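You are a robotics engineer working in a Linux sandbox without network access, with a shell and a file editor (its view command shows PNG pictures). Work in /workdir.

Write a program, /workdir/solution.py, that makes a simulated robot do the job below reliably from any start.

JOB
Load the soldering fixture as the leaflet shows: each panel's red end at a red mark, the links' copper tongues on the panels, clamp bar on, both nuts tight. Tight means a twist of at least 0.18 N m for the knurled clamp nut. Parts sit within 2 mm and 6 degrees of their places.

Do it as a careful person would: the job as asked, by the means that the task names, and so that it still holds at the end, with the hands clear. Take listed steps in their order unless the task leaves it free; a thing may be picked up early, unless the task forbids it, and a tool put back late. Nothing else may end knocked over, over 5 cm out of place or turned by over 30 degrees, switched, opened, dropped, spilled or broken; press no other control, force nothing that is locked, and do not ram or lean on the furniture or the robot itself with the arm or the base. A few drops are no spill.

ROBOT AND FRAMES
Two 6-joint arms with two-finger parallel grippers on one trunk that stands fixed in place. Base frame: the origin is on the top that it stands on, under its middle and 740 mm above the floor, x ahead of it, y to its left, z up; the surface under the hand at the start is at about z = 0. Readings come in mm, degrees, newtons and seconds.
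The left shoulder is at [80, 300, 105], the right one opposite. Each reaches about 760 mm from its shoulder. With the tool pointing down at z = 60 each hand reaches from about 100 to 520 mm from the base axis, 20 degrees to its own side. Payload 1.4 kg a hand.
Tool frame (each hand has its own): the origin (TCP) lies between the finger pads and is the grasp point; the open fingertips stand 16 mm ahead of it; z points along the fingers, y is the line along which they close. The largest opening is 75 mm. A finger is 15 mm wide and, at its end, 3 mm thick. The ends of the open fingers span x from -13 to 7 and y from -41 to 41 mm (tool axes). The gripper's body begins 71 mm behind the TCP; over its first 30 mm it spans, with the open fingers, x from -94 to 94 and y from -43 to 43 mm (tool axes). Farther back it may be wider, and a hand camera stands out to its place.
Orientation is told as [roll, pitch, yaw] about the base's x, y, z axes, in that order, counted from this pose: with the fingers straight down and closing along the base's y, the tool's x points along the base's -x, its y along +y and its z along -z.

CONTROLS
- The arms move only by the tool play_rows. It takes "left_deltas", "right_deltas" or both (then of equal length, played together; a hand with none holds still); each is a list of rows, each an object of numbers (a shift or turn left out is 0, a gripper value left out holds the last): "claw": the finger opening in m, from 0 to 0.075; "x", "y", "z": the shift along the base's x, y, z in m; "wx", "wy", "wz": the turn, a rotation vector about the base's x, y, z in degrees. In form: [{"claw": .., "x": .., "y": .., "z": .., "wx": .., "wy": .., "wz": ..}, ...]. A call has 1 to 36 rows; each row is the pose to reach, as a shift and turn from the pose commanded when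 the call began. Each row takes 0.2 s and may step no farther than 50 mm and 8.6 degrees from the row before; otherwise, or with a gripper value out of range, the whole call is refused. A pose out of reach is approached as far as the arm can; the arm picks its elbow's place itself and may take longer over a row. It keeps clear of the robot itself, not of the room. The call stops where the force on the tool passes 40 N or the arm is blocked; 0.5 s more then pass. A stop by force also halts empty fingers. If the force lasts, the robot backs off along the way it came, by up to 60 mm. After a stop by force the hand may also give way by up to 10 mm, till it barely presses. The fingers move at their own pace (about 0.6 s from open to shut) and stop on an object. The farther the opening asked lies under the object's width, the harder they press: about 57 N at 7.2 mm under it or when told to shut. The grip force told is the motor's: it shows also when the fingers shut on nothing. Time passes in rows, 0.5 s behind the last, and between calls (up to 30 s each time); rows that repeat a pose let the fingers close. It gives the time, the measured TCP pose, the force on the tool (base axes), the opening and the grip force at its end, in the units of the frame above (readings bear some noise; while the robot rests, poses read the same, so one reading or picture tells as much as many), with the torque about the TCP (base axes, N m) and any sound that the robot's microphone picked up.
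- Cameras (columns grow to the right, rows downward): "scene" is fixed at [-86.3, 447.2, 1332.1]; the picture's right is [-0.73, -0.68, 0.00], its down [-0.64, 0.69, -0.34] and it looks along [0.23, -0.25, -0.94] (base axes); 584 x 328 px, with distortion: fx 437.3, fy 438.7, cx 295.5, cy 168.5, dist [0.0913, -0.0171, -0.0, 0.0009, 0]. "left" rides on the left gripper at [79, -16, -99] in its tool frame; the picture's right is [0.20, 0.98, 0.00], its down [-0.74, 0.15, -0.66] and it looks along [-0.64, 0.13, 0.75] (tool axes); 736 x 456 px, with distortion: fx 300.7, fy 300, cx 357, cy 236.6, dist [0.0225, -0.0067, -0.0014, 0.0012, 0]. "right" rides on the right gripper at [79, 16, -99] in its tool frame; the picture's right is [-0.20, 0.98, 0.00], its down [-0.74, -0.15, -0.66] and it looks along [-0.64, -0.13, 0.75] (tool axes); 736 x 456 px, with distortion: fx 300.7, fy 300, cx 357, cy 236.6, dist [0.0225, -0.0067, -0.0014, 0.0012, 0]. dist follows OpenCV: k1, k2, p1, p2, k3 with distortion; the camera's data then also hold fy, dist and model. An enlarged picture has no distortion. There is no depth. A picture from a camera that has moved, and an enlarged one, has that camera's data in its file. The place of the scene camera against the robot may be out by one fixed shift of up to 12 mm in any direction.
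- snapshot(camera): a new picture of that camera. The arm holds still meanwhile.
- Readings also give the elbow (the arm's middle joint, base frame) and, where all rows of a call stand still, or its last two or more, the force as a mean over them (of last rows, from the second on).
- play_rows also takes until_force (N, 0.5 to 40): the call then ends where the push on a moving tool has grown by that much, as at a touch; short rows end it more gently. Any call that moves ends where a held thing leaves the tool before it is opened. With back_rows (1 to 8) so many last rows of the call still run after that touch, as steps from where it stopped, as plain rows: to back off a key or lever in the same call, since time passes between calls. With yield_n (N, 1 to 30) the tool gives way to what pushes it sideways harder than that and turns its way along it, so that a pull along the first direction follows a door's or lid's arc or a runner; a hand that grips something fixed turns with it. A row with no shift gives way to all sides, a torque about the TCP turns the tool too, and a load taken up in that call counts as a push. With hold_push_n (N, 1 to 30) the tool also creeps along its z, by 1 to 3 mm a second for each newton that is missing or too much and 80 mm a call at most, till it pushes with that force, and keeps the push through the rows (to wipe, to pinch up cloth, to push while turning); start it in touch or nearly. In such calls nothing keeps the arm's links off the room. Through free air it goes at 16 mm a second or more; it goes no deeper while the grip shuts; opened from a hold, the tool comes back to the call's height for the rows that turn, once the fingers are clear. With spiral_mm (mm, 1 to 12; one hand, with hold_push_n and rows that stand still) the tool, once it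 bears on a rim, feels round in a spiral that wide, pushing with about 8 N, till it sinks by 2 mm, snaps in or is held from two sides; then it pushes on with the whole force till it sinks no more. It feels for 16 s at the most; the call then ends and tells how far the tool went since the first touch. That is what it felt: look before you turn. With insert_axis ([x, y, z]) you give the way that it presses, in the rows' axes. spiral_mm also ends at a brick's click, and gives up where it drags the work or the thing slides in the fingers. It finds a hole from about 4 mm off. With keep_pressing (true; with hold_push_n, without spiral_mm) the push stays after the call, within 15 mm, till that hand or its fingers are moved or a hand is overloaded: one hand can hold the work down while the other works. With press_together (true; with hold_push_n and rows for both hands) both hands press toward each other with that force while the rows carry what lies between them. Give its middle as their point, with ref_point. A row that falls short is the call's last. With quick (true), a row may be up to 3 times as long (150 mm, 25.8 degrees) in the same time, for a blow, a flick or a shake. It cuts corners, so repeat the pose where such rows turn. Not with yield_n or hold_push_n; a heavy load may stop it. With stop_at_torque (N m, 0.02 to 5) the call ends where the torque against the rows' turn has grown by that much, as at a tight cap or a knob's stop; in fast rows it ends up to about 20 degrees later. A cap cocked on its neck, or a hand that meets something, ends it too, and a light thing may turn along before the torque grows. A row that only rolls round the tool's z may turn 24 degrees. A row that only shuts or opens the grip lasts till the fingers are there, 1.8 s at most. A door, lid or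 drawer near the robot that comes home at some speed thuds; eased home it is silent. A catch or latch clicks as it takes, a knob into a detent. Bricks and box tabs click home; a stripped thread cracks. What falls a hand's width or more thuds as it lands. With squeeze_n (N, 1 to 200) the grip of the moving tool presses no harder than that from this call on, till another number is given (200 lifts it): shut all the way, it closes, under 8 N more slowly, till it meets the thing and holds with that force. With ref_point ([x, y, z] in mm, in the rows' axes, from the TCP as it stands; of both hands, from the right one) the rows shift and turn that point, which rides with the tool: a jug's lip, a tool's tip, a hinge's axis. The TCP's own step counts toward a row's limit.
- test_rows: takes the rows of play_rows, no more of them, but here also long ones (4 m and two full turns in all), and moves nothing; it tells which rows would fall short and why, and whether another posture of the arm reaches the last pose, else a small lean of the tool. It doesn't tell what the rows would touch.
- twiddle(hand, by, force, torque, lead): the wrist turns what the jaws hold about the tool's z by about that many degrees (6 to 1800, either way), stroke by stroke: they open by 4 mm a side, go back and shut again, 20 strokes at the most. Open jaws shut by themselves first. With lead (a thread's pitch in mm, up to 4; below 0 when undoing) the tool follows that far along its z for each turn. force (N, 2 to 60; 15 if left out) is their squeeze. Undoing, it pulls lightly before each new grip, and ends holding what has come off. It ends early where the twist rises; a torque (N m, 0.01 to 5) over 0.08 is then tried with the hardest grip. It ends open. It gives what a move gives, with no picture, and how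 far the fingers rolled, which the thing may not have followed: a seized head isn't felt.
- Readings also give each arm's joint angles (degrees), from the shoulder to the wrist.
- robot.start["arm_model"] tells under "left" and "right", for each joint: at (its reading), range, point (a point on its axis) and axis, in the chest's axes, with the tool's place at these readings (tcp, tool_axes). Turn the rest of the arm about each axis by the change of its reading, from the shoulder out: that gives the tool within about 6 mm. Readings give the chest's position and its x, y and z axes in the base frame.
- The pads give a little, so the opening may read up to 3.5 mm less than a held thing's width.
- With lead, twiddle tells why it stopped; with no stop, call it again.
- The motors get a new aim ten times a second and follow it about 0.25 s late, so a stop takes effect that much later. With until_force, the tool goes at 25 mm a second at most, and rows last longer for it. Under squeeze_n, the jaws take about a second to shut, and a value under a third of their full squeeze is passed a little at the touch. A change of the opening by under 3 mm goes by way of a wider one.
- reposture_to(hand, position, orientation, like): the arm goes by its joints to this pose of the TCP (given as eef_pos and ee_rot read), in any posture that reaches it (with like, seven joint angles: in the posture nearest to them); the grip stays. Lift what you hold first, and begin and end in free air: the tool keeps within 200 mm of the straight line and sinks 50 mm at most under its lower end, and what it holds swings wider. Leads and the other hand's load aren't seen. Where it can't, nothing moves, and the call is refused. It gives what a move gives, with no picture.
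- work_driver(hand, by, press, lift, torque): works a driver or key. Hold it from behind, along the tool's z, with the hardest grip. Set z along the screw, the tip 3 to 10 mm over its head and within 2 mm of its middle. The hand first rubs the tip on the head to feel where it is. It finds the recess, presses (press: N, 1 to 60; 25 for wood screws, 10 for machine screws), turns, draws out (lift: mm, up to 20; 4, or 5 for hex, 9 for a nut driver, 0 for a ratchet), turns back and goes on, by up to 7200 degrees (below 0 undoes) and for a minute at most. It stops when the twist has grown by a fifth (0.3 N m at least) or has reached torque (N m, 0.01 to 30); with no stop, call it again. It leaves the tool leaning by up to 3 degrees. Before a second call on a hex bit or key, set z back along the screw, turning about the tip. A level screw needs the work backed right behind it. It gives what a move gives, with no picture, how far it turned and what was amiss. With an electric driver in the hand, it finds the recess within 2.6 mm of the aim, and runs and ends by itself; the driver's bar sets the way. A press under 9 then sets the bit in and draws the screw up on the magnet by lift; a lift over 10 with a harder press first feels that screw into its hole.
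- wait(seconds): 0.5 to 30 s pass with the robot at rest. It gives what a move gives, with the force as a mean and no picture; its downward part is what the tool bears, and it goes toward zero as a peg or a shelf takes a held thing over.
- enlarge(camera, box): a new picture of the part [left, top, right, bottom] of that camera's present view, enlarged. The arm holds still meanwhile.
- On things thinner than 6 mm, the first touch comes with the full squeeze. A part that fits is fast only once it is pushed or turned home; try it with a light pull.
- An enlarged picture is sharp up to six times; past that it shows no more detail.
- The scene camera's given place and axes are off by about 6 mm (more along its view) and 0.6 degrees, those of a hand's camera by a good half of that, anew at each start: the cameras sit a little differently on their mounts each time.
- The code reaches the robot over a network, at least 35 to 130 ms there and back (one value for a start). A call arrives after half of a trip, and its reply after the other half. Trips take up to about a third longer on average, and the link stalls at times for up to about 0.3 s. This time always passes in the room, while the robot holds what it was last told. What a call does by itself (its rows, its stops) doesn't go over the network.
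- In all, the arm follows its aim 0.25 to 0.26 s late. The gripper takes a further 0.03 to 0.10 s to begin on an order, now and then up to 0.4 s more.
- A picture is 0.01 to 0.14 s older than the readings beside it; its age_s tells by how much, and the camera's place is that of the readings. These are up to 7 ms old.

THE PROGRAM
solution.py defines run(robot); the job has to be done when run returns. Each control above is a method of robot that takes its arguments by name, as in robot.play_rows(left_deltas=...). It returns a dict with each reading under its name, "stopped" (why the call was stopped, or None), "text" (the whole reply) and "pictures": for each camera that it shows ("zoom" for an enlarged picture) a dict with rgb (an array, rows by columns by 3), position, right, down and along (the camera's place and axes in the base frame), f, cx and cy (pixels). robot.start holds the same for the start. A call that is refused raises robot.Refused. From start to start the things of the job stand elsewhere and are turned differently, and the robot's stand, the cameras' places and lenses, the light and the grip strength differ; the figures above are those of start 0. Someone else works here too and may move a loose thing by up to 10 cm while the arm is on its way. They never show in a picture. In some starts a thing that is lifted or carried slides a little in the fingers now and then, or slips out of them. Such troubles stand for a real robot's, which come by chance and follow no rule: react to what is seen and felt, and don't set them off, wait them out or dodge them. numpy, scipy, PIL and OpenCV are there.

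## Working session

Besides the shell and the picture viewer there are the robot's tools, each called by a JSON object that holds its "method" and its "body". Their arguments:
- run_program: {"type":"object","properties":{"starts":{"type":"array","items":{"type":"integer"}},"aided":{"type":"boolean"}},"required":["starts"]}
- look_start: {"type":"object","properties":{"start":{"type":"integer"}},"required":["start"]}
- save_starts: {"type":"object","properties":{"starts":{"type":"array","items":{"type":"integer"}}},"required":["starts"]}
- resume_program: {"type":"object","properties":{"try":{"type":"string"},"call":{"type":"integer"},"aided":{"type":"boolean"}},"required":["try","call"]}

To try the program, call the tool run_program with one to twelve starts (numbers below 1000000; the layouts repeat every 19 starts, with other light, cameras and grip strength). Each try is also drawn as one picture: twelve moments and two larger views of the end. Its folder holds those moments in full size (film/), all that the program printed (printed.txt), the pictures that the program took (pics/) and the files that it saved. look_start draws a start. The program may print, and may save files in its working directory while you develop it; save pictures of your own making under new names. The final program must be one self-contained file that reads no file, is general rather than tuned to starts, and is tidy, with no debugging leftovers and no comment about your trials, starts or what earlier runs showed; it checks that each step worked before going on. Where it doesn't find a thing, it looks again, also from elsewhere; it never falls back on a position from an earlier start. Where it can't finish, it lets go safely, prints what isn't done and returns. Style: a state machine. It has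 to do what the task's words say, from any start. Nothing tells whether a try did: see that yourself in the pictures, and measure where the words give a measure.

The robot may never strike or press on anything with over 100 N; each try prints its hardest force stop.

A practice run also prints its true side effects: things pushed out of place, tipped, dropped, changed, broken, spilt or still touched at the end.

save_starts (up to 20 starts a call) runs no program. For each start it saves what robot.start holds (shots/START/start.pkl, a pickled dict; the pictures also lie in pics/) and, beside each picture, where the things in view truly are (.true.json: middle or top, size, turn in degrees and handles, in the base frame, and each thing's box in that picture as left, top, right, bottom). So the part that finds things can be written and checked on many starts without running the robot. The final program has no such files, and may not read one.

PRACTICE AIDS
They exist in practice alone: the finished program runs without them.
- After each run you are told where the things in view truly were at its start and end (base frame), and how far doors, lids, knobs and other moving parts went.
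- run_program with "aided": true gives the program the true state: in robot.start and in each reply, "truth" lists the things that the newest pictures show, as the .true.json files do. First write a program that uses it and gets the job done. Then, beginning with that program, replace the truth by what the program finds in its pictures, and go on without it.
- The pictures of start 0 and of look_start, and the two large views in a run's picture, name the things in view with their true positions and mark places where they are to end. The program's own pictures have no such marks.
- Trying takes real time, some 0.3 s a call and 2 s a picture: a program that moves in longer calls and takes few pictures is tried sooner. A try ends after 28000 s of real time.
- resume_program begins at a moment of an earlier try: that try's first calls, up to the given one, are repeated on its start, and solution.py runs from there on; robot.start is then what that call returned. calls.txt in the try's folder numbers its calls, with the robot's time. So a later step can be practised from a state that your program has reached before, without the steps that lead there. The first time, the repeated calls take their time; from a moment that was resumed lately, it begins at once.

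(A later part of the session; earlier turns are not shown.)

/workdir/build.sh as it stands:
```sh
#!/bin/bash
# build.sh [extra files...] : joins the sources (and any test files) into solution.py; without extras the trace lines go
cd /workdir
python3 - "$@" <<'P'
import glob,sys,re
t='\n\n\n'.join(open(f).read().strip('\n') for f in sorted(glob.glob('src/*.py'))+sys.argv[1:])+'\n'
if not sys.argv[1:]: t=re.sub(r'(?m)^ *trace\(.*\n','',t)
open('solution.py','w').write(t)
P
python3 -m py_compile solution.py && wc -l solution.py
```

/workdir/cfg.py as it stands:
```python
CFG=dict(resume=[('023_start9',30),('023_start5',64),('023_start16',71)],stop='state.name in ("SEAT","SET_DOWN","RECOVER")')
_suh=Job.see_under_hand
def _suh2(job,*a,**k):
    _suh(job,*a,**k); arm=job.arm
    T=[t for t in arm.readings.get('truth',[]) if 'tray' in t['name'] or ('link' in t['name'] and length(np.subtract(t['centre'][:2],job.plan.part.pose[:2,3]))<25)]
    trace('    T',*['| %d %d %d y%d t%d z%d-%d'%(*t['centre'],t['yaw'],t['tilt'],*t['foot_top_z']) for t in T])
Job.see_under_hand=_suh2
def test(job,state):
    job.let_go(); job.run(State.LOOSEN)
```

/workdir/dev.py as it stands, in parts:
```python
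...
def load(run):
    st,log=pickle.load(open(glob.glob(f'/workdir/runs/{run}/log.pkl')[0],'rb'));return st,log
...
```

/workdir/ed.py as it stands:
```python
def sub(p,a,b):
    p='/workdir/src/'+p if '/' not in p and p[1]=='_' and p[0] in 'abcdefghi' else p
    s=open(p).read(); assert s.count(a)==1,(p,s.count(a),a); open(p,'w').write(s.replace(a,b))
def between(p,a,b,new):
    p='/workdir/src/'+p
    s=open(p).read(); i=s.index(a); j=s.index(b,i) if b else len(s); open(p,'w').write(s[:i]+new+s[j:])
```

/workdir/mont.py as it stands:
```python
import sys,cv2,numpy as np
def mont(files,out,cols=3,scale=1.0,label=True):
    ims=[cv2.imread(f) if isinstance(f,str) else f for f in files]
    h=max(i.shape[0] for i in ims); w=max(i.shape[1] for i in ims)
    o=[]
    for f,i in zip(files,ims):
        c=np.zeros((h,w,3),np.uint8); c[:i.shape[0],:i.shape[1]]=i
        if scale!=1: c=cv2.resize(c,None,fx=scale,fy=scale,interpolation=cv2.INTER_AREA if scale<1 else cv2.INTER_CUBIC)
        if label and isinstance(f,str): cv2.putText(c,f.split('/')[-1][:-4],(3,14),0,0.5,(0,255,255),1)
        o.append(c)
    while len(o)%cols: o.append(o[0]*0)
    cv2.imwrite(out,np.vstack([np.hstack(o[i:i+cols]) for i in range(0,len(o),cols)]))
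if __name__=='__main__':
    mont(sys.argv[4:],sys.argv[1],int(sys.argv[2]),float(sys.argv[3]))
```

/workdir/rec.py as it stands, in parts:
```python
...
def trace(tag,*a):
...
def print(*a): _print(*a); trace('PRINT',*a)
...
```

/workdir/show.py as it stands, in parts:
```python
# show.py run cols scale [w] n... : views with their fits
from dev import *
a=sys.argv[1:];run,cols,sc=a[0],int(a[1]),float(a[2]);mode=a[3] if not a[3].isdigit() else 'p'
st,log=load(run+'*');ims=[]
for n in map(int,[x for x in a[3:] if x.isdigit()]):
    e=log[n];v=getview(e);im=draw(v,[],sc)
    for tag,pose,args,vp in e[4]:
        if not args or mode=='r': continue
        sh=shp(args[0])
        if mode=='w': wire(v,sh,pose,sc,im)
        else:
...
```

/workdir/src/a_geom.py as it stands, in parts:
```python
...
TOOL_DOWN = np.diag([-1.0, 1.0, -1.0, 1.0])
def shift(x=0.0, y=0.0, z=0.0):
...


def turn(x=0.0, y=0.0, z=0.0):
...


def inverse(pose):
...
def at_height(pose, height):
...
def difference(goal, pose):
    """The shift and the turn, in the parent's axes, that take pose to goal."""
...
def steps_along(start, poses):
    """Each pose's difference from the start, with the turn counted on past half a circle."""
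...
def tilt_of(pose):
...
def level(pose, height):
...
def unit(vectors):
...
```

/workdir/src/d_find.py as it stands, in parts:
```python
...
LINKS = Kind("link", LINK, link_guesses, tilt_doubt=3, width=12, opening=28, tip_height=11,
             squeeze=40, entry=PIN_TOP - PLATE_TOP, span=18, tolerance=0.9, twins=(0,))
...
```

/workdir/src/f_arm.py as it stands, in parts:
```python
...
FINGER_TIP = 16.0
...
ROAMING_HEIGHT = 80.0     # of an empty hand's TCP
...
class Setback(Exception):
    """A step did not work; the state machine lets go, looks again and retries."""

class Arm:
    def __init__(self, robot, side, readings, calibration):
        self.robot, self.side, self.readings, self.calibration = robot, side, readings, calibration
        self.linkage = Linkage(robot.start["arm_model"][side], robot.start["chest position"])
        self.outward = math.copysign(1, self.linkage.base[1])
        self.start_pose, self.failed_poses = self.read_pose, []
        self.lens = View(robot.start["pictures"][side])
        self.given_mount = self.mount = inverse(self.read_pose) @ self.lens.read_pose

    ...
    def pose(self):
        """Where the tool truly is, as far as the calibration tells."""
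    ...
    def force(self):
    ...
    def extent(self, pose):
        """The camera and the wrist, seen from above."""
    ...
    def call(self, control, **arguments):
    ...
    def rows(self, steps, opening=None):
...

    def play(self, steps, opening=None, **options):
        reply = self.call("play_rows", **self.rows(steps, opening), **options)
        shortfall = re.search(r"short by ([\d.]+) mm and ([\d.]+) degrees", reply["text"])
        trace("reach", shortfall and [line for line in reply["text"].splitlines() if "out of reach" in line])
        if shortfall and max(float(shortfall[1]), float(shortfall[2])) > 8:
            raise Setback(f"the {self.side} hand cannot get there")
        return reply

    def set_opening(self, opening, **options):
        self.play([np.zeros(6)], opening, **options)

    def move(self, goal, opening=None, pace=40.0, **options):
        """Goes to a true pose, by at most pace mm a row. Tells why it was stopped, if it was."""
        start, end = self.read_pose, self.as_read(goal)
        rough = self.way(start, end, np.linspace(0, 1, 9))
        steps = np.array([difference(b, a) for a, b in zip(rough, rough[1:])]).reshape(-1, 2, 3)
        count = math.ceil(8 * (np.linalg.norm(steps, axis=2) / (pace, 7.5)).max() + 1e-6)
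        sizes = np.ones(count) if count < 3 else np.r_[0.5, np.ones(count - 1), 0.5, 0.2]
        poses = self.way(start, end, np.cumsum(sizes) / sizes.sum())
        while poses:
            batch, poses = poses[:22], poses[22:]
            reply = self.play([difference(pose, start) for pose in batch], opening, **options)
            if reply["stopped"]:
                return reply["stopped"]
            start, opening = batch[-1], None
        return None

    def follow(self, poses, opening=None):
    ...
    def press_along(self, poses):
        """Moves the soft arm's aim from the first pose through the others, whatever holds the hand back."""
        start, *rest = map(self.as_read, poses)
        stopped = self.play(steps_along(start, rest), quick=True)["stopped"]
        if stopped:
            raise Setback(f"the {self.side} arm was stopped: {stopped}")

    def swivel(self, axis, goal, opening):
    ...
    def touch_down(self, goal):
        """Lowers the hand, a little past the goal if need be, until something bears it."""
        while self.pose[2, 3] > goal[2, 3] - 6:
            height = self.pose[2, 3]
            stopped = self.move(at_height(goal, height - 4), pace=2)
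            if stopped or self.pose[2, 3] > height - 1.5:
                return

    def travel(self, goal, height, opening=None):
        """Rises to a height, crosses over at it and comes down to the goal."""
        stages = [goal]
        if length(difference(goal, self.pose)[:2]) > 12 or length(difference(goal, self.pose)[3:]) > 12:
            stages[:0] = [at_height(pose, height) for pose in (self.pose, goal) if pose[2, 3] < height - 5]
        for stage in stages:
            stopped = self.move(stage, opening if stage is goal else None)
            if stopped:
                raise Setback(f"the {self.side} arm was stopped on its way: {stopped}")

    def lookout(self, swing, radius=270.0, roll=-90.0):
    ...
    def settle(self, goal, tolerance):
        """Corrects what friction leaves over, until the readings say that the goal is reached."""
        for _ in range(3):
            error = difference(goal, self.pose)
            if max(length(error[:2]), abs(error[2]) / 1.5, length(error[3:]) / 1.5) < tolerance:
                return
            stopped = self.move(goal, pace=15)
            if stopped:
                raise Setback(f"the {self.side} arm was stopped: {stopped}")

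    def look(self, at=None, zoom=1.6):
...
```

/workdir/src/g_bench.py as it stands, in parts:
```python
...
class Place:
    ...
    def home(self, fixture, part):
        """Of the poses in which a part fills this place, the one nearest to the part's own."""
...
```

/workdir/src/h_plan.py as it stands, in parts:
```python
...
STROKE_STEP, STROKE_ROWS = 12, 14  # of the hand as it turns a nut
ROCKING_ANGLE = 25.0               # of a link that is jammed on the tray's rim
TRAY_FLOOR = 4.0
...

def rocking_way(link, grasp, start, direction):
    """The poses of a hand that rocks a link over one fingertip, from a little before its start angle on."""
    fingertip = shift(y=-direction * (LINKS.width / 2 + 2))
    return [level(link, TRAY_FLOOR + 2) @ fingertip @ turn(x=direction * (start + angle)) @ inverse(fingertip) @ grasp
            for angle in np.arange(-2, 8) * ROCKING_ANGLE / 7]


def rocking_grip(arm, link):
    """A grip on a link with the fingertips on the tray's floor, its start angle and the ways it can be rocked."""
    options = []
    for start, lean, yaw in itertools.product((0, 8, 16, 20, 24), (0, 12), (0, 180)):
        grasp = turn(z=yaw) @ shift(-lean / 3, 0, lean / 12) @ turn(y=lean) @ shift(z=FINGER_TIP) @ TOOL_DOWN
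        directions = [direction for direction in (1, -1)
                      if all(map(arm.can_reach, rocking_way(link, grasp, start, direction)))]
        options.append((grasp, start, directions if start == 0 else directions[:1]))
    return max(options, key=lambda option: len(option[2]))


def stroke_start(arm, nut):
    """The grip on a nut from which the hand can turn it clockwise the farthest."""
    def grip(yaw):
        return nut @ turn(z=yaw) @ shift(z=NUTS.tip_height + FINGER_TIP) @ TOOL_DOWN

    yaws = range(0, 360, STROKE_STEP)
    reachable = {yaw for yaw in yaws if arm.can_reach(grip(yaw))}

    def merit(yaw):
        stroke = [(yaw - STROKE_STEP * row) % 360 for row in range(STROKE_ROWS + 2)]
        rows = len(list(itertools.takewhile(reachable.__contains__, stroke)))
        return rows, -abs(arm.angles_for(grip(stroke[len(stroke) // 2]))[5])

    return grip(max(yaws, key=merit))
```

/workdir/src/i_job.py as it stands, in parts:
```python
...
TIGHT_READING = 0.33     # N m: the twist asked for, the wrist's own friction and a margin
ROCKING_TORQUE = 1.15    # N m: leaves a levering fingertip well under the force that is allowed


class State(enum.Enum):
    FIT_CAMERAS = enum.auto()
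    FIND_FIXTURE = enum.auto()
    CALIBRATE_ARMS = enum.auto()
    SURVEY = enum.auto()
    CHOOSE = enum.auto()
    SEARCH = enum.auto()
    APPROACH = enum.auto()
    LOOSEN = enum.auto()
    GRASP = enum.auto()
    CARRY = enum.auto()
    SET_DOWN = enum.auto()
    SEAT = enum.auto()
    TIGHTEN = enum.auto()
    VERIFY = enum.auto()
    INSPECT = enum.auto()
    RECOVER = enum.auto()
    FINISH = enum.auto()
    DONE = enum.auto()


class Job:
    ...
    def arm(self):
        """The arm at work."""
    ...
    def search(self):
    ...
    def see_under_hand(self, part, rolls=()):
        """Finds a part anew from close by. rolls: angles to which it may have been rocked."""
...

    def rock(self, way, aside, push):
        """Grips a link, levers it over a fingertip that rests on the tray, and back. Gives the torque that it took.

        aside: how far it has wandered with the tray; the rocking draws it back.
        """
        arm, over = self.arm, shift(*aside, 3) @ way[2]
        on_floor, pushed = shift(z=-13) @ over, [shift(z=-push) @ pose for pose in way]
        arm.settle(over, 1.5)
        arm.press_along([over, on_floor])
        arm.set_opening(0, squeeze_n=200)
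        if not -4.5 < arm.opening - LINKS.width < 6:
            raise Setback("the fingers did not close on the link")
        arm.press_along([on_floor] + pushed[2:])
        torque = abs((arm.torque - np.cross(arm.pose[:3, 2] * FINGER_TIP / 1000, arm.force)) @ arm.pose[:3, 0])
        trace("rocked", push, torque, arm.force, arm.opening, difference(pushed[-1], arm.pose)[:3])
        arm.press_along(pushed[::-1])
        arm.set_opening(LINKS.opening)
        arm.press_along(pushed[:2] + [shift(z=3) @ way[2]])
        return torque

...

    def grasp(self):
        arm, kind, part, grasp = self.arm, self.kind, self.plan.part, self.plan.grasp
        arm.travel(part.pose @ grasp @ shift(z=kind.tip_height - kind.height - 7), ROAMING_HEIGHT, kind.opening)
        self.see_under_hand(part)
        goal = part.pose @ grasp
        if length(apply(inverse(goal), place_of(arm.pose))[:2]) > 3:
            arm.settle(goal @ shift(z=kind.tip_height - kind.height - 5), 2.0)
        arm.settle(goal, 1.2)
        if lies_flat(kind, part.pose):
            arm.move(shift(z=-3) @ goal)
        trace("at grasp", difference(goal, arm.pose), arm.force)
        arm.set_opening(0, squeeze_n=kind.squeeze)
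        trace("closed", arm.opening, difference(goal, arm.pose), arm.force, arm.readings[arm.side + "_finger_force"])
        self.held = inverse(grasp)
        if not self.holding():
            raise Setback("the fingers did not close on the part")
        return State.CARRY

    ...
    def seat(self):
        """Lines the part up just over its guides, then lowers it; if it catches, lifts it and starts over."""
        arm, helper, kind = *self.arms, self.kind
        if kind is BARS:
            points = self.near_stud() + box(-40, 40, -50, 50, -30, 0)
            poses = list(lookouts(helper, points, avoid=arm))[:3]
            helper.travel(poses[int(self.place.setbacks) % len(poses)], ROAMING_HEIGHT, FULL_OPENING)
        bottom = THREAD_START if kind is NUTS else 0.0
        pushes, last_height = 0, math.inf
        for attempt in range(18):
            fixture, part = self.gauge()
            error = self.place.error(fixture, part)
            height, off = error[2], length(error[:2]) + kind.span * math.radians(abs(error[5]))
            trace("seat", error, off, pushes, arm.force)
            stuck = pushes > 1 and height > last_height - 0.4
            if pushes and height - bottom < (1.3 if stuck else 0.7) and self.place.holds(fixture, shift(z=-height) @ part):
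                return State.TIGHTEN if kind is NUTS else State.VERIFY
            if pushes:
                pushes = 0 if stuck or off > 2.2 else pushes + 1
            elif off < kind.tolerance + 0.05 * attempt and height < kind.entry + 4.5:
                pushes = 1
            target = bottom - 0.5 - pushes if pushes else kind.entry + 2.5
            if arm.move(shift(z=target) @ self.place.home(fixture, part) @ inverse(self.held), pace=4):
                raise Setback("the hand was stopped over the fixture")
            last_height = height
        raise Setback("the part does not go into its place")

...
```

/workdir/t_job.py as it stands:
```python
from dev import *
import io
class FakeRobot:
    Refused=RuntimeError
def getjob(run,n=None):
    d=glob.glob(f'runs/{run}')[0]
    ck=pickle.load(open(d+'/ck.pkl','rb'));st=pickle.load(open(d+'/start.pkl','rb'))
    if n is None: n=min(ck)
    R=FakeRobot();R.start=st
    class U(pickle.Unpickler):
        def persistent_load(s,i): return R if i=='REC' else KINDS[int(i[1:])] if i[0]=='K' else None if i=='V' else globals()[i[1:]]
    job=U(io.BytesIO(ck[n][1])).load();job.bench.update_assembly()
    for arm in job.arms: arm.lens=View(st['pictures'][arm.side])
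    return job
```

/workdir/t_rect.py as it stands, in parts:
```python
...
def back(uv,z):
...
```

```bash
cd /workdir && python3 - <<'P'
from ed import *
between('f_arm.py','    def play(self','    def move(self','''    def play(self, steps, opening=None, **options):
        reply = self.call("play_rows", **self.rows(steps, opening), **options)
        if reply["stopped"]:
            raise Stopped(f"the {self.side} arm was {reply['stopped']}")
        shortfall = re.search(r"short by ([\\d.]+) mm and ([\\d.]+) degrees", reply["text"])
        trace("reach", shortfall and [line for line in reply["text"].splitlines() if "out of reach" in line])
        if shortfall and max(float(shortfall[1]), float(shortfall[2])) > 8:
            raise Setback(f"the {self.side} hand cannot get there")

    def set_opening(self, opening, **options):
        self.play([np.zeros(6)], opening, **options)

''')
sub('f_arm.py','''    def move(self, goal, opening=None, pace=40.0, **options):
        """Goes to a true pose, by at most pace mm a row. Tells why it was stopped, if it was."""''','''    def move(self, goal, opening=None, pace=40.0):
        """Goes to a true pose, by at most pace mm a row."""''')
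sub('f_arm.py','''            reply = self.play([difference(pose, start) for pose in batch], opening, **options)
            if reply["stopped"]:
                return reply["stopped"]
            start, opening = batch[-1], None
        return None
''','''            self.play([difference(pose, start) for pose in batch], opening)
            start, opening = batch[-1], None
''')
sub('f_arm.py','''        stopped = self.play(steps_along(start, rest), quick=True)["stopped"]
        if stopped:
            raise Setback(f"the {self.side} arm was stopped: {stopped}")
''','''        self.play(steps_along(start, rest), quick=True)
''')
between('f_arm.py','        while self.pose[2, 3] > goal[2, 3] - 6:','    def travel(','''        height = math.inf
        with contextlib.suppress(Stopped):
            while goal[2, 3] - 6 < self.pose[2, 3] < height - 1.5:
                height = self.pose[2, 3]
                self.move(at_height(goal, height - 4), pace=2)

''')
sub('f_arm.py','''            stopped = self.move(stage, opening if stage is goal else None)
            if stopped:
                raise Setback(f"the {self.side} arm was stopped on its way: {stopped}")
''','''            self.move(stage, opening if stage is goal else None)
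''')
sub('f_arm.py','''            stopped = self.move(goal, pace=15)
            if stopped:
                raise Setback(f"the {self.side} arm was stopped: {stopped}")
''','''            self.move(goal, pace=15)
''')
sub('f_arm.py','''class Arm:''','''class Stopped(Setback):
    """A move ended early: the hand met something, or lost what it held."""


class Arm:''')
sub('i_job.py','''            if arm.move(shift(z=target) @ self.place.home(fixture, part) @ inverse(self.held), pace=4):
                raise Setback("the hand was stopped over the fixture")
''','''            arm.move(shift(z=target) @ self.place.home(fixture, part) @ inverse(self.held), pace=4)
''')
P
./build.sh cfg.py rec.py
```

```text
1907 solution.py
```

{"method": "resume_program", "body": {"try": "023_start5", "call": 64, "aided": true}}

```text
start 5: the program ran to its end; ended at 194 s after 51 calls; force stops 1, the hardest at 40 N; side effects: sf tray is still touched; picture: runs/034_start5/film.png
truly, at the start (base frame, mm): red-tipped solar panel middle [250.0, 310.0, 17.0], turned -102.0 degrees; red-tipped solar panel middle [232.0, 220.0, 17.0], turned 78.0 degrees; red-tipped solar panel middle [313.0, 297.0, 17.0], turned 78.0 degrees; red-tipped solar panel middle [295.0, 207.0, 17.0], turned -102.0 degrees; red-tipped solar panel middle [367.0, 239.0, 17.0], turned -102.0 degrees; tab link middle [163.0, -348.0, 16.0], turned 13.0 degrees; tab link middle [162.0, -465.0, 11.0], turned 120.0 degrees; tab link middle [246.0, -369.0, 15.0], turned -77.0 degrees; tab link middle [270.0, -472.0, 15.0], turned -77.0 degrees; clamp bar middle [366.0, -56.0, 6.0], turned -83.0 degrees; knurled clamp nut middle [320.0, -307.0, 12.0], turned 164.0 degrees; knurled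 clamp nut middle [498.0, -381.0, 8.0], turned 45.0 degrees; panel rest middle [304.0, 252.0, 8.0], turned -102.0 degrees; black parts tray middle [260.0, -420.0, 5.0], turned -77.0 degrees; leaflet middle [578.0, -43.0, 133.0], turned -94.0 degrees
truly, at the end (base frame, mm): red-tipped solar panel middle [250.0, 310.0, 17.0], turned -102.0 degrees; red-tipped solar panel middle [232.0, 220.0, 17.0], turned 78.0 degrees; red-tipped solar panel middle [313.0, 297.0, 17.0], turned 78.0 degrees; red-tipped solar panel middle [295.0, 207.0, 17.0], turned -102.0 degrees; red-tipped solar panel middle [367.0, 239.0, 17.0], turned -102.0 degrees; tab link middle [164.0, -344.0, 14.0], turned 11.0 degrees; tab link middle [147.0, -474.0, 11.0], turned 120.0 degrees; tab link middle [231.0, -362.0, 15.0], turned -53.0 degrees; tab link middle [276.0, -437.0, 15.0], turned -58.0 degrees; clamp bar middle [366.0, -56.0, 6.0], turned -83.0 degrees; knurled clamp nut middle [314.0, -286.0, 13.0], turned 157.0 degrees; knurled clamp nut middle [498.0, -381.0, 8.0], turned 45.0 degrees; black parts tray middle [263.0, -407.0, 5.0], turned -74.0 degrees; panel rest middle [304.0, 252.0, 8.0], turned -102.0 degrees
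Setback with the link between panels 1 and 2: the right arm was stopped in row 1 (right hand): the force on the tool passed its limit at 40 N (the readings are from after the stop); the commanded pose is now the measured one.
real s 133 cpu 2 calls 115
```

```bash
cd /workdir && for d in runs/034_*; do echo $d; grep -v pregrasp $d/trace.txt | cut -c1-100 | sed 2d | paste - - | head -30; sed -n 2p $d/trace.txt; done
```

```text
runs/034_start5
66 STATE LOOSEN	70     T | 162 -347 16 y13 t0 z5-27 | 260 -419 5 y-77 t0 z0-10
75 rocked 2.00 2.53 [-8.2 6. 9.5] 16.90 [ 3. -1.7 -10.6]	79     T | 162 -352 15 y14 t21 z0-29 | 259 -421 5 y-76 t0 z0-10
83 rocked -14.59 0.92 [-1.9 4.6 3.3] 13.00 [-3.2 -0.7 -2.4]	87     T | 163 -344 14 y7 t35 z-2-30 | 256 -415 5 y-79 t0 z0-10
93 rocked -11.78 0.97 [-5.6 3.7 2.6] 11.00 [ 3.7 -3.5 0.7]	97     T | 162 -347 15 y13 t29 z-1-31 | 263 -408 5 y-73 t0 z0-10
103 rocked -9.66 0.26 [-1.3 1.8 1.9] 11.20 [-2.2 -0.3 5.6]	107     T | 168 -348 15 y19 t26 z0-30 | 271 -408 5 y-71 t0 z0-10
113 rocked 0.98 1.97 [-5.8 -0.3 15.2] 11.30 [-1.2 -3.9 -2.5]	115   stopped play_rows stopped in row 1 (right hand): the force on the tool passed its limit at 40 
115 PRINT Setback with the link between panels 1 and 2: the right arm was stopped in row 1 (right ha	115 PRINT real s 133 cpu 2 calls 115
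66 rocking (0.7 -0.0 16.7 y180.0 t168.0) 24 [-1]
```

```bash
cd /workdir && cat > rd.py <<'P'
from dev import *
st,log=load(sys.argv[1]+'*');h=sys.argv[2];a,b=int(sys.argv[3]),int(sys.argv[4])
for i,e in list(enumerate(log))[a:b]:
    o=e[3]
    if h+'_eef_pos' in o: print(i,o[h+'_eef_pos'],o[h+'_ee_rot'],o[h+'_force'],o[h+'_wrist_torque'],o[h+'_grip_width'],'STOP' if o['stopped'] else '')
    else: print(i,e[0])
P
python3 rd.py 034 right 2 23; python3 rd.py 034 right 42 52; python3 show.py 034 3 0.7 w 5 14 22 32 42
```

```text
2 [164.6, -339.3, 79.2] [1.6, 28.2, 11.6] [1.4, -0.3, -1.5] [0.0, -0.07, 0.02] 22.6 
3 [172.4, -359.1, 82.6] [24.7, 11.4, 15.8] [-3.1, 2.3, -1.6] [-0.06, 0.01, -0.02] 22.6 
4 [171.7, -360.2, 57.1] [24.6, 11.4, 15.4] [-0.2, 0.8, 1.2] [0.01, -0.04, -0.01] 28.6 
5 enlarge
6 [158.5, -343.8, 29.3] [25.2, 11.8, 15.7] [-1.0, -0.3, 0.6] [-0.1, -0.01, -0.05] 28.4 
7 [159.2, -341.7, 29.1] [25.2, 11.7, 15.9] [0.4, -0.1, 3.0] [0.01, 0.0, 0.02] 28.4 
8 [159.7, -342.4, 27.7] [25.2, 11.7, 15.9] [3.5, -3.0, 13.1] [-0.13, -0.16, 0.04] 28.3 
9 [159.9, -343.8, 27.2] [24.3, 12.2, 15.0] [3.1, -1.3, 13.7] [-0.56, -0.37, 0.0] 16.1 
10 [161.0, -355.5, 33.9] [49.3, 8.6, 20.8] [-8.2, 6.0, 9.5] [-1.67, -2.12, -0.2] 16.9 
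11 [159.5, -348.2, 32.8] [18.3, 12.4, 14.7] [3.9, -5.1, 10.6] [0.41, 0.29, -0.02] 11.0 
12 [157.2, -346.6, 27.0] [18.2, 12.6, 14.6] [0.7, -0.6, 3.2] [-0.03, -0.03, 0.03] 28.1 
13 [157.9, -349.1, 28.8] [24.6, 12.4, 15.9] [-2.4, 1.9, 1.9] [-0.16, -0.02, -0.04] 28.1 
14 enlarge
15 [158.9, -347.4, 29.2] [25.2, 11.9, 15.8] [-0.5, 0.5, 1.3] [-0.06, 0.01, 0.0] 28.1 
16 [159.2, -348.0, 27.7] [25.2, 11.9, 15.7] [2.1, -1.0, 12.1] [-0.17, -0.23, 0.06] 27.8 
17 [159.3, -347.9, 25.9] [25.0, 12.0, 15.5] [0.4, -2.5, 10.2] [-0.06, -0.29, -0.15] 11.3 
18 [167.3, -356.5, 42.3] [49.2, 8.2, 20.6] [-1.9, 4.6, 3.3] [-0.59, -0.67, 0.19] 13.0 
19 [162.9, -338.7, 43.2] [21.2, 9.8, 15.1] [0.0, -2.9, 3.7] [0.5, -0.58, -0.12] 11.2 
20 [163.1, -343.6, 40.2] [19.1, 10.5, 14.6] [-0.9, -0.6, 0.4] [0.06, 0.01, 0.01] 28.2 
21 [164.2, -347.0, 29.0] [25.1, 10.6, 15.6] [1.0, 0.7, 1.0] [0.0, 0.05, -0.08] 28.2 
22 enlarge
42 enlarge
43 [164.2, -345.9, 31.0] [25.2, 12.3, 16.0] [1.1, -1.4, 11.9] [-0.2, -0.09, 0.07] 27.8 
44 [164.3, -345.7, 30.8] [25.0, 12.6, 16.2] [6.1, -4.0, 12.6] [-0.2, 0.04, -0.01] 27.8 
45 [164.3, -345.8, 30.5] [24.5, 12.1, 15.8] [2.4, -2.1, 14.9] [-0.21, 0.0, 0.07] 27.8 
46 [162.9, -345.0, 29.2] [24.7, 12.7, 15.7] [5.1, -4.3, 25.1] [-0.39, -0.06, 0.22] 27.7 
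47 [162.3, -345.0, 27.1] [25.8, 12.0, 17.8] [4.7, -4.2, 23.1] [0.06, -0.48, 0.42] 11.3 
48 [165.2, -353.5, 26.9] [50.0, 7.2, 19.7] [-5.8, -0.3, 15.2] [-1.15, -2.01, -0.49] 11.3 
49 [158.8, -337.4, 31.0] [20.6, 11.3, 13.5] [5.8, -6.2, 20.5] [0.64, 0.02, -0.26] 11.2 
50 [158.1, -335.3, 27.7] [20.6, 11.0, 13.6] [-0.4, -0.7, 2.2] [0.02, 0.03, -0.04] 28.2 STOP
```

View /workdir/view/m.png

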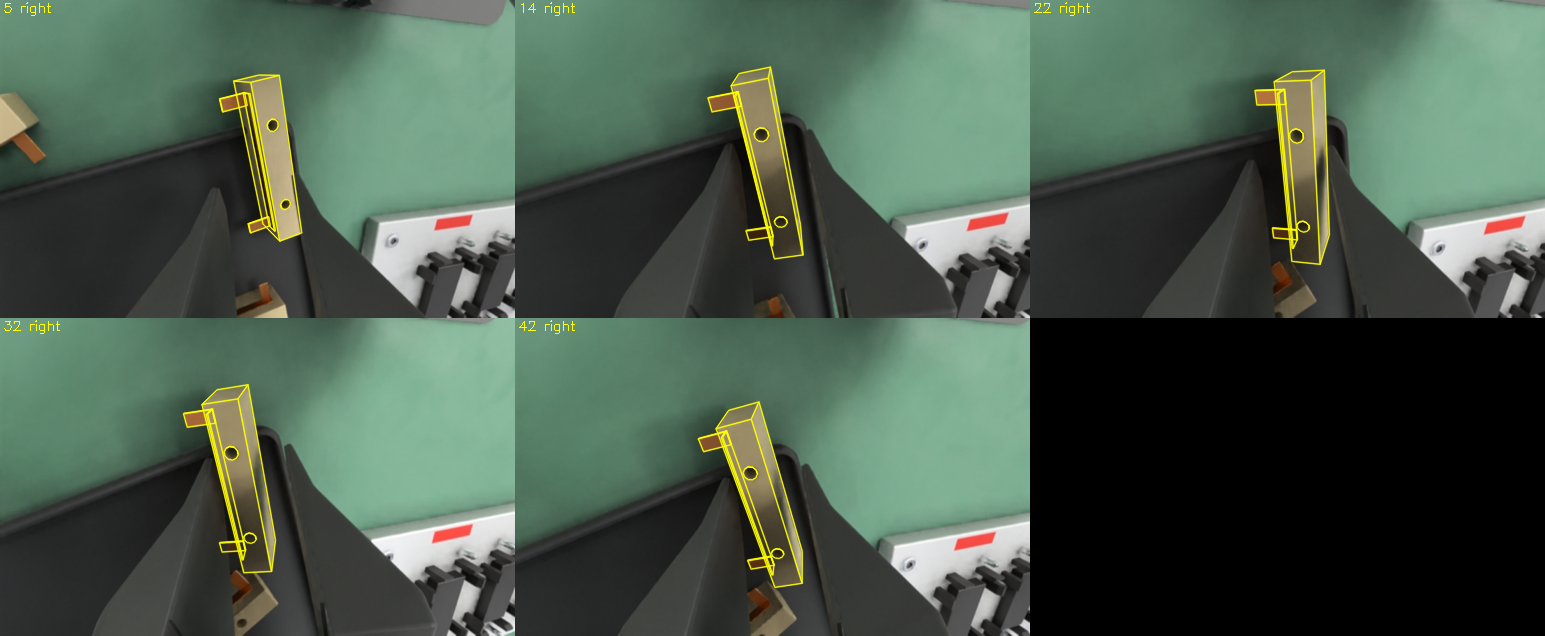

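```bash
cd /workdir && python3 - <<'P'
from ed import *
between('h_plan.py','def rocking_way(','def stroke_start(','''def rocking_way(link, grasp, start, direction):
    """The poses of a hand that rocks a link over one fingertip."""
    fingertip = shift(y=-direction * (LINKS.width / 2 + 2))
    return [level(link, TRAY_FLOOR + 2) @ fingertip @ turn(x=direction * angle) @ inverse(fingertip) @ grasp
            for angle in range(start, start + ROCKING_ANGLE + 1, 3)]


def rocking_grip(arm, link):
    """A grip on a link with the fingertips on the tray's floor, its start angle and the ways it can be rocked."""
    options = []
    for start, lean, yaw in itertools.product(range(0, 25, 3), (0, 12), (0, 180)):
        grasp = turn(z=yaw) @ shift(-lean / 4, 0, lean / 12) @ turn(y=lean) @ shift(z=FINGER_TIP) @ TOOL_DOWN
        directions = [direction for direction in (1, -1)
                      if all(map(arm.can_reach, rocking_way(link, grasp, start, direction)))]
        options.append((grasp, start, directions if start == 0 else directions[:1]))
    return max(options, key=lambda option: len(option[2]))


''')
sub('h_plan.py','ROCKING_ANGLE = 25.0 ','ROCKING_ANGLE = 24   ')
sub('i_job.py','ROCKING_TORQUE = 1.15 ','ROCKING_TORQUE = 1.0  ')
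between('i_job.py','''    def rock(self''','''    def grasp(self''','''    def rock(self, way, wander):
        """Grips a link, levers it over a fingertip that rests on the tray, and back. Gives the torque that it took.

        wander: how it has moved with the tray so far; the rocking draws it back.
        """
        arm, over = self.arm, shift(z=3) @ wander @ way[0]
        pushed = [shift(z=-10) @ wander @ pose for pose in way]
        arm.settle(over, 2.0)
        arm.press_along([over, pushed[0]])
        arm.set_opening(0, squeeze_n=200)
        if not -4.5 < arm.opening - LINKS.width < 7:
            raise Setback("the fingers did not close on the link")
        for step in range(1, len(way)):
            arm.press_along(pushed[step - 1:step + 1])
            torque = abs((arm.torque - np.cross(arm.pose[:3, 2] * FINGER_TIP / 1000, arm.force)) @ arm.pose[:3, 0])
            if torque > ROCKING_TORQUE:
                break
        trace("rocked", step, torque, arm.force, arm.opening, difference(pushed[step], arm.pose)[:3])
        arm.press_along([pushed[step]] + [shift(z=-16) @ pose for pose in way[step - 1::-1]] + [way[0]] * 2)
        arm.set_opening(LINKS.width + 12)
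        return torque

    def loosen(self):
        """A link that lies across the tray's rim may be jammed on it: rocks it until it gives easily."""
        arm, part, middle = self.arm, self.plan.part, shift(z=LINKS.height / 2)
        grasp, start, directions = rocking_grip(arm, part.pose)
        ways, easy_strokes = [rocking_way(part.pose, grasp, start, direction) for direction in directions], 0
        trace("rocking", grasp, start, directions)
        for stroke, way in zip(range(48), itertools.cycle(ways)):
            if stroke == 0:
                arm.travel(way[0] @ shift(z=-LINKS.height - 10), ROAMING_HEIGHT, LINKS.opening)
            self.see_under_hand(part, rolls=(0, directions[0] * start, directions[0] * (start + 12)))
            if easy_strokes == 2:
                arm.move(arm.pose @ shift(z=-LINKS.height - 10))
                return State.GRASP
            wander = level(part.pose @ middle, 0) @ inverse(level(way[0] @ inverse(grasp) @ middle, 0))
            easy_strokes = easy_strokes + 1 if self.rock(way, wander) < 0.4 * ROCKING_TORQUE else 0
        raise Setback("the link is jammed on the tray's rim")

''')
P
./build.sh cfg.py rec.py
```

```text
1904 solution.py
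```

{"method": "resume_program", "body": {"try": "023_start5", "call": 64, "aided": true}}

```text
start 5: the program ran to its end; ended at 181 s after 48 calls; force stops 0; side effects: sf tray is still touched; picture: runs/035_start5/film.png
truly, at the start (base frame, mm): red-tipped solar panel middle [250.0, 310.0, 17.0], turned -102.0 degrees; red-tipped solar panel middle [232.0, 220.0, 17.0], turned 78.0 degrees; red-tipped solar panel middle [313.0, 297.0, 17.0], turned 78.0 degrees; red-tipped solar panel middle [295.0, 207.0, 17.0], turned -102.0 degrees; red-tipped solar panel middle [367.0, 239.0, 17.0], turned -102.0 degrees; tab link middle [163.0, -348.0, 16.0], turned 13.0 degrees; tab link middle [162.0, -465.0, 11.0], turned 120.0 degrees; tab link middle [246.0, -369.0, 15.0], turned -77.0 degrees; tab link middle [270.0, -472.0, 15.0], turned -77.0 degrees; clamp bar middle [366.0, -56.0, 6.0], turned -83.0 degrees; knurled clamp nut middle [320.0, -307.0, 12.0], turned 164.0 degrees; knurled clamp nut middle [498.0, -381.0, 8.0], turned 45.0 degrees; panel rest middle [304.0, 252.0, 8.0], turned -102.0 degrees; black parts tray middle [260.0, -420.0, 5.0], turned -77.0 degrees; leaflet middle [578.0, -43.0, 133.0], turned -94.0 degrees
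truly, at the end (base frame, mm): red-tipped solar panel middle [250.0, 310.0, 17.0], turned -102.0 degrees; red-tipped solar panel middle [232.0, 220.0, 17.0], turned 78.0 degrees; red-tipped solar panel middle [313.0, 297.0, 17.0], turned 78.0 degrees; red-tipped solar panel middle [295.0, 207.0, 17.0], turned -102.0 degrees; red-tipped solar panel middle [367.0, 239.0, 17.0], turned -102.0 degrees; tab link middle [161.0, -349.0, 16.0], turned 19.0 degrees; tab link middle [147.0, -474.0, 11.0], turned 121.0 degrees; tab link middle [243.0, -358.0, 15.0], turned -71.0 degrees; tab link middle [278.0, -453.0, 15.0], turned -71.0 degrees; clamp bar middle [366.0, -56.0, 6.0], turned -83.0 degrees; knurled clamp nut middle [315.0, -296.0, 12.0], turned 166.0 degrees; knurled clamp nut middle [498.0, -381.0, 8.0], turned 45.0 degrees; black parts tray middle [264.0, -408.0, 5.0], turned -71.0 degrees; panel rest middle [304.0, 252.0, 8.0], turned -102.0 degrees
Setback with the link between panels 1 and 2: the part does not lie under the hand as it seemed to.
real s 264 cpu 2 calls 112
```

```bash
cd /workdir && for d in runs/035_*; do echo $d; grep -v pregrasp $d/trace.txt | cut -c1-100 | sed 2d | paste - - | head -30; sed -n 2p $d/trace.txt; done
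```

```text
runs/035_start5
66 STATE LOOSEN	70     T | 162 -347 16 y13 t0 z5-27 | 260 -419 5 y-77 t0 z0-10
81 rocked 8 0.88 [-0.5 0.6 10.7] 11.50 [ 0.1 1. -9.8]	84     T | 163 -350 14 y15 t26 z-1-29 | 261 -417 5 y-75 t0 z0-10
94 rocked 8 0.03 [ 3.2 -4. 8.1] 11.00 [ 0.7 -2.6 -9.3]	97     T | 162 -348 15 y13 t30 z-1-31 | 262 -407 5 y-73 t0 z0-10
109 rocked 8 0.25 [1.6 1.8 7.3] 11.00 [ 2. -3.6 -9.3]	112 PRINT Setback with the link between panels 1 and 2: the part does not lie under the hand as it s
112 PRINT real s 264 cpu 2 calls 112	
66 rocking (-0.3 0.0 16.7 y180.0 t168.0) 15 [-1]
```

```bash
cd /workdir && python3 rd.py 035 right 6 48 | cut -c1-110; grep pregrasp runs/035*/trace.txt
```

```text
6 [160.3, -341.0, 28.2] [16.1, 11.6, 14.1] [-0.2, -1.2, 1.0] [0.02, 0.06, 0.02] 28.6 
7 [160.2, -341.8, 25.3] [15.9, 11.6, 13.9] [2.7, -1.0, 13.1] [-0.16, -0.21, 0.0] 28.3 
8 [160.2, -342.6, 24.8] [15.4, 12.3, 13.2] [2.6, 0.5, 12.2] [-0.6, -0.3, 0.16] 13.7 
9 [159.9, -344.0, 25.1] [17.6, 12.2, 13.6] [0.9, 1.8, 12.3] [-0.67, -0.44, 0.06] 12.7 
10 [160.2, -345.2, 25.1] [20.6, 12.1, 14.2] [-0.1, 4.0, 11.4] [-0.69, -0.64, 0.03] 12.0 
11 [160.7, -346.3, 25.2] [24.1, 12.1, 14.9] [0.3, 2.1, 13.0] [-0.63, -0.68, 0.06] 11.8 
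12 [161.1, -347.2, 25.3] [26.7, 11.9, 15.4] [2.3, 1.7, 11.2] [-0.62, -0.16, 0.12] 11.8 
13 [161.1, -348.2, 25.4] [29.8, 11.7, 16.0] [1.9, 1.0, 10.9] [-0.61, -0.2, 0.16] 11.6 
14 [161.7, -349.2, 25.4] [33.0, 11.6, 16.6] [3.3, 0.7, 10.7] [-0.58, -0.25, 0.15] 11.5 
15 [162.0, -350.3, 25.5] [36.2, 11.5, 17.3] [1.0, 0.6, 9.5] [-0.65, -0.6, -0.13] 11.5 
16 [162.2, -350.9, 25.9] [40.2, 9.5, 19.9] [-0.5, 0.6, 10.7] [-0.39, -0.98, 0.23] 11.5 
17 [159.2, -342.5, 28.9] [17.8, 12.3, 15.0] [3.8, -3.3, 3.3] [0.39, 0.26, 0.05] 11.2 
18 [161.4, -343.2, 26.0] [16.8, 12.0, 14.5] [2.5, -0.5, 2.1] [0.02, 0.02, 0.02] 24.2 
19 enlarge
20 [162.3, -344.4, 24.6] [16.6, 11.7, 14.4] [3.6, -1.3, 15.4] [-0.07, -0.18, 0.12] 24.0 
21 [161.8, -344.0, 24.7] [16.8, 11.9, 14.4] [5.0, -2.6, 13.4] [0.45, 0.03, -0.16] 12.0 
22 [161.5, -344.5, 24.0] [19.5, 12.0, 14.5] [3.8, 1.6, 14.3] [-0.11, -0.04, 0.03] 11.3 
23 [161.5, -345.2, 24.1] [22.2, 12.1, 15.0] [1.1, 2.3, 12.8] [-0.38, -0.42, 0.05] 11.0 
24 [161.5, -345.6, 24.7] [25.5, 11.8, 15.6] [-0.2, 1.0, 12.5] [-0.43, -0.55, -0.04] 11.2 
25 [161.6, -346.7, 25.1] [28.5, 11.8, 16.4] [1.5, 1.7, 12.6] [-0.4, -0.59, 0.02] 11.2 
26 [162.1, -347.6, 25.0] [31.4, 11.5, 16.8] [1.0, 1.3, 13.0] [-0.46, -0.62, 0.11] 11.2 
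27 [162.2, -348.4, 25.2] [35.2, 10.8, 18.6] [1.5, 1.1, 11.9] [-0.24, -0.54, 0.29] 11.2 
28 [162.4, -349.2, 25.3] [37.9, 10.3, 19.1] [3.6, -1.2, 10.9] [-0.2, -0.48, 0.42] 11.2 
29 [163.4, -350.0, 25.4] [41.3, 10.8, 18.4] [3.2, -4.0, 8.1] [0.08, -0.3, -0.18] 11.0 
30 [160.9, -342.0, 29.0] [18.0, 12.4, 12.8] [6.9, -3.1, 7.8] [0.33, 0.33, -0.08] 11.2 
31 [160.3, -340.3, 28.9] [18.8, 12.4, 12.6] [2.6, -1.1, -1.2] [-0.02, 0.0, -0.05] 24.2 
32 enlarge
33 [160.4, -343.1, 25.3] [15.0, 11.5, 12.8] [3.0, -0.6, 3.8] [0.06, -0.07, 0.09] 24.0 
34 [160.1, -343.4, 25.6] [15.4, 11.5, 12.3] [1.4, 1.6, 2.6] [-0.08, -0.07, 0.03] 24.0 
35 [161.2, -344.1, 24.4] [15.2, 11.3, 12.3] [3.0, 1.7, 15.1] [-0.17, -0.18, 0.1] 23.8 
36 [160.7, -343.0, 23.6] [15.9, 11.9, 11.5] [8.4, -4.7, 20.0] [1.3, 0.54, -0.1] 13.6 
37 [160.1, -342.2, 24.0] [19.3, 11.7, 12.3] [2.1, -3.6, 16.9] [0.39, -0.49, -0.46] 11.3 
38 [159.9, -342.7, 24.4] [22.2, 11.8, 12.8] [2.7, 0.1, 10.4] [-0.01, 0.1, -0.02] 11.0 
39 [159.6, -343.4, 24.8] [25.5, 11.9, 13.2] [1.3, 0.5, 9.8] [-0.12, 0.05, -0.02] 11.0 
40 [159.6, -344.2, 25.2] [28.3, 11.6, 13.5] [4.0, 2.3, 9.3] [-0.05, -0.01, 0.09] 11.0 
41 [159.9, -345.1, 25.1] [31.5, 11.7, 14.1] [1.8, 1.1, 10.8] [-0.08, -0.12, 0.03] 11.0 
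42 [160.0, -346.1, 25.3] [34.4, 11.4, 14.6] [2.9, 0.2, 9.3] [-0.11, -0.16, 0.03] 11.0 
43 [160.3, -346.9, 25.4] [37.8, 11.1, 15.5] [2.1, 1.1, 9.2] [-0.08, -0.2, 0.1] 11.0 
44 [160.5, -347.8, 25.5] [41.1, 10.8, 16.3] [1.6, 1.8, 7.3] [-0.04, -0.29, 0.18] 11.0 
45 [159.1, -344.2, 25.6] [16.9, 12.3, 13.6] [2.3, -1.3, 0.8] [0.16, 0.16, -0.17] 11.2 
46 [158.2, -344.0, 26.2] [16.7, 12.7, 13.7] [2.0, -0.1, 2.7] [0.05, 0.03, -0.02] 24.0 
47 enlarge
70 pregrasp v5 (158.7 -340.1 5.9 y-166.9 t1.7) sh0.93 n156 m132 d[ 0.8 -0.6 -1.2 2.6 -1.8 -0.4]
84 pregrasp v19 (159.0 -337.8 7.0 y-165.6 t26.5) sh0.93 n104 m87 d[ -0.8 -2.1 1.1 -27.6 0.2 1.6]
97 pregrasp v32 (157.5 -335.8 8.5 y-168.3 t30.2) sh0.94 n98 m84 d[ 1. -2.7 0.3 -3.8 -0.3 -2.7]
112 pregrasp v47 (157.4 -342.2 6.5 y-166.1 t9.2) sh0.43 n43 m-74 d[ 1.4 6.5 1.3 22.3 -2.8 1.1]
```

```bash
cd /workdir && python3 - <<'P'
from dev import *
st,log=load('035*')
print([(t['centre'],t['yaw'],t['tilt'],t['foot_top_z'],t['size']) for t in log[47][3]['truth'] if 'link' in t['name'] or 'tray' in t['name']])
P
python3 show.py 035 2 1 r 32 47
```

```text
[([161.0, -349.0, 16.0], 19.0, 21, [1.0, 30.0], [72.0, 23.0, 22.0]), ([147.0, -474.0, 11.0], 121.0, 90, [0.0, 23.0], [72.0, 23.0, 22.0]), ([243.0, -358.0, 15.0], -71.0, 0, [4.0, 26.0], [72.0, 23.0, 22.0]), ([278.0, -453.0, 15.0], -71.0, 0, [4.0, 26.0], [72.0, 23.0, 22.0]), ([264.0, -408.0, 5.0], -71.0, 0, [0.0, 10.0], [230.0, 190.0, 10.0])]
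```

View /workdir/view/m.png

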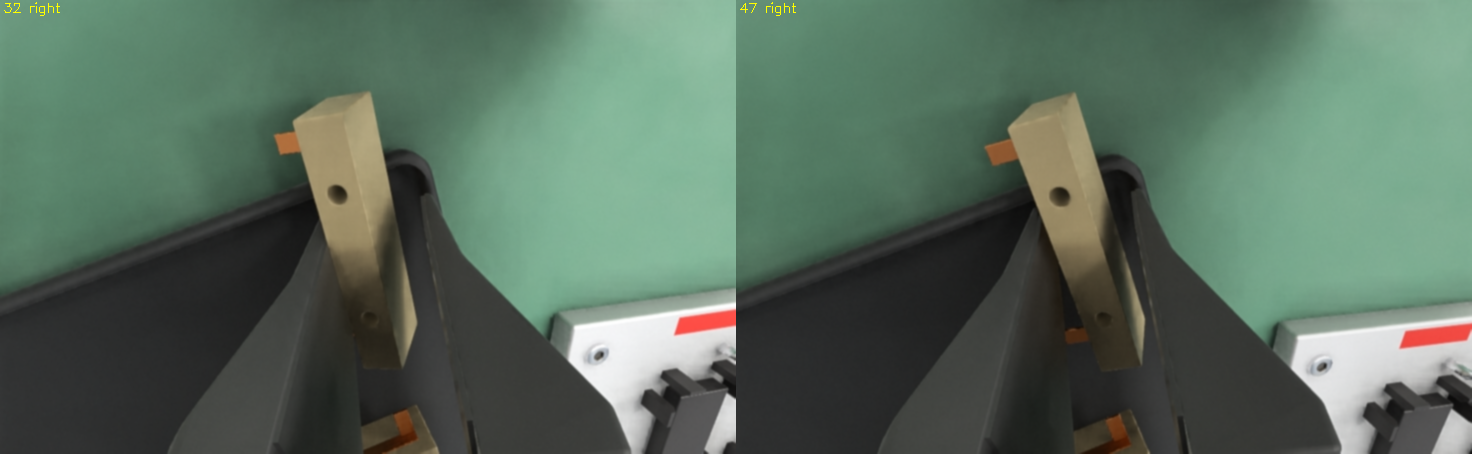

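```bash
cd /workdir && cp -r src src_v035 && python3 - <<'P'
from ed import *
between('h_plan.py','def rocking_way(','def stroke_start(','''def rocking_ways(arm, link):
    """For each side to which it can be done: the poses of a hand that grips a link deep and rolls it over its edge."""
    options = []
    for lean, yaw in itertools.product((0, 10, 20), (0, 180)):
        grasp = turn(z=yaw) @ shift(z=2 + lean / 8) @ turn(y=lean) @ shift(z=FINGER_TIP) @ TOOL_DOWN
        ways = [[level(link, TRAY_FLOOR) @ edge @ turn(x=side * angle) @ inverse(edge) @ grasp
                 for angle in range(0, ROCKING_ANGLE + 1, 5)]
                for side, edge in ((1, shift(y=-LINKS.width / 2)), (-1, shift(y=LINKS.width / 2)))]
        options.append([way for way in ways if all(map(arm.can_reach, way))])
    return max(options, key=len)


''')
sub('h_plan.py','ROCKING_ANGLE = 24','ROCKING_ANGLE = 40')
between('i_job.py','ROCKING_TORQUE','\n\nclass State','''ROCKING_PUSH = 22.0      # N: keeps the tray down while a jammed link is rocked
JAMMED_TORQUE = 0.35     # N m
''')
between('i_job.py','''    def rock(self''','''    def grasp(self''','''    def rock(self, way):
        """Grips a link and rolls it to and fro, pushing it down. Gives the torque that it took."""
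        arm, aim, depth, torques = self.arm, way[0], 0.0, []
        arm.settle(aim, 1.5)
        arm.set_opening(0, squeeze_n=200)
        if not -4.5 < arm.opening - LINKS.width < 7:
            raise Setback("the fingers did not close on the link")
        for pose in way[:1] + way + way[-2::-1] + way[:1]:
            depth = np.clip(depth + 0.7 * (ROCKING_PUSH - arm.force[2]), 0, 45)
            arm.press_along([aim, shift(z=-depth) @ pose])
            aim = shift(z=-depth) @ pose
            torques.append((arm.torque - np.cross(arm.pose[:3, 2] * FINGER_TIP / 1000, arm.force)) @ arm.pose[:3, 0])
            trace("  roll", tilt_of(pose @ TOOL_DOWN), depth, torques[-1], arm.force, arm.opening, difference(pose, arm.pose)[:3])
        arm.press_along([aim, shift(z=-depth / 2) @ way[0], way[0]])
        arm.set_opening(LINKS.opening)
        arm.move(shift(z=LINKS.height + 5) @ arm.pose)
        return abs(np.mean(torques[2:len(way)]) - np.mean(torques[-5:]))

    def loosen(self):
        """A link that lies across the tray's rim may be jammed on it: rocks it until it gives easily."""
        arm, part = self.arm, self.plan.part
        for stroke in range(12):
            over = part.pose @ self.plan.grasp @ shift(z=LINKS.tip_height - LINKS.height - 7)
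            if stroke == 0:
                arm.travel(over, ROAMING_HEIGHT, LINKS.opening)
            self.see_under_hand(part, rolls=(-12, 0, 12))
            ways = rocking_ways(arm, part.pose)
            if ways:
                way = ways[stroke % len(ways)]
                arm.move(at_height(way[0], arm.pose[2, 3]))
                torque = self.rock(way)
                trace("rocked", torque)
                if torque < JAMMED_TORQUE:
                    return State.GRASP
            elif stroke < 2:
                self.draw_outward(part)
        raise Setback("the link is jammed on the tray's rim")

    def draw_outward(self, part):
        """Draws a jammed link, and the tray with it, just far enough from the arm's base to be rocked."""
        arm, grip = self.arm, part.pose @ self.plan.grasp
        outward = unit(arm.extent(grip)[0] - arm.linkage.base[:2])
        distance = next((mm for mm in range(0, 22, 2) if rocking_ways(arm, shift(*mm * outward) @ part.pose)), 22)
        step = shift(*(distance + 3) * outward)
        arm.settle(grip, 1.5)
        arm.set_opening(0, squeeze_n=LINKS.squeeze)
        arm.settle(step @ grip, 2.0)
        arm.set_opening(LINKS.opening)
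        arm.move(shift(z=LINKS.height) @ arm.pose)
        part.pose = step @ part.pose

''')
P
./build.sh cfg.py rec.py; python3 - <<'P'
from t_job import *
for run,n in [('023_start9',30),('023_start5',64),('023_start16',71)]:
    job=getjob(run,n); arm=job.arm; part=job.plan.part; o=unit(arm.extent(part.pose@job.plan.grasp)[0]-arm.linkage.base[:2])
    print(o,[[(round(tilt_of(w[0]@TOOL_DOWN))) for w in rocking_ways(arm,shift(*mm*o)@part.pose)] for mm in range(0,30,4)])
P
```

```text
1911 solution.py
[ 0.79 -0.62] [[0, 0], [0, 0], [0, 0], [0, 0], [0, 0], [0, 0], [0, 0], [0, 0]]
[ 0.92 -0.38] [[], [], [], [], [20], [20], [20], [20]]
[ 0.66 -0.75] [[20, 20], [10, 10], [10, 10], [10, 10], [10, 10], [10, 10], [0, 0], [0, 0]]
```

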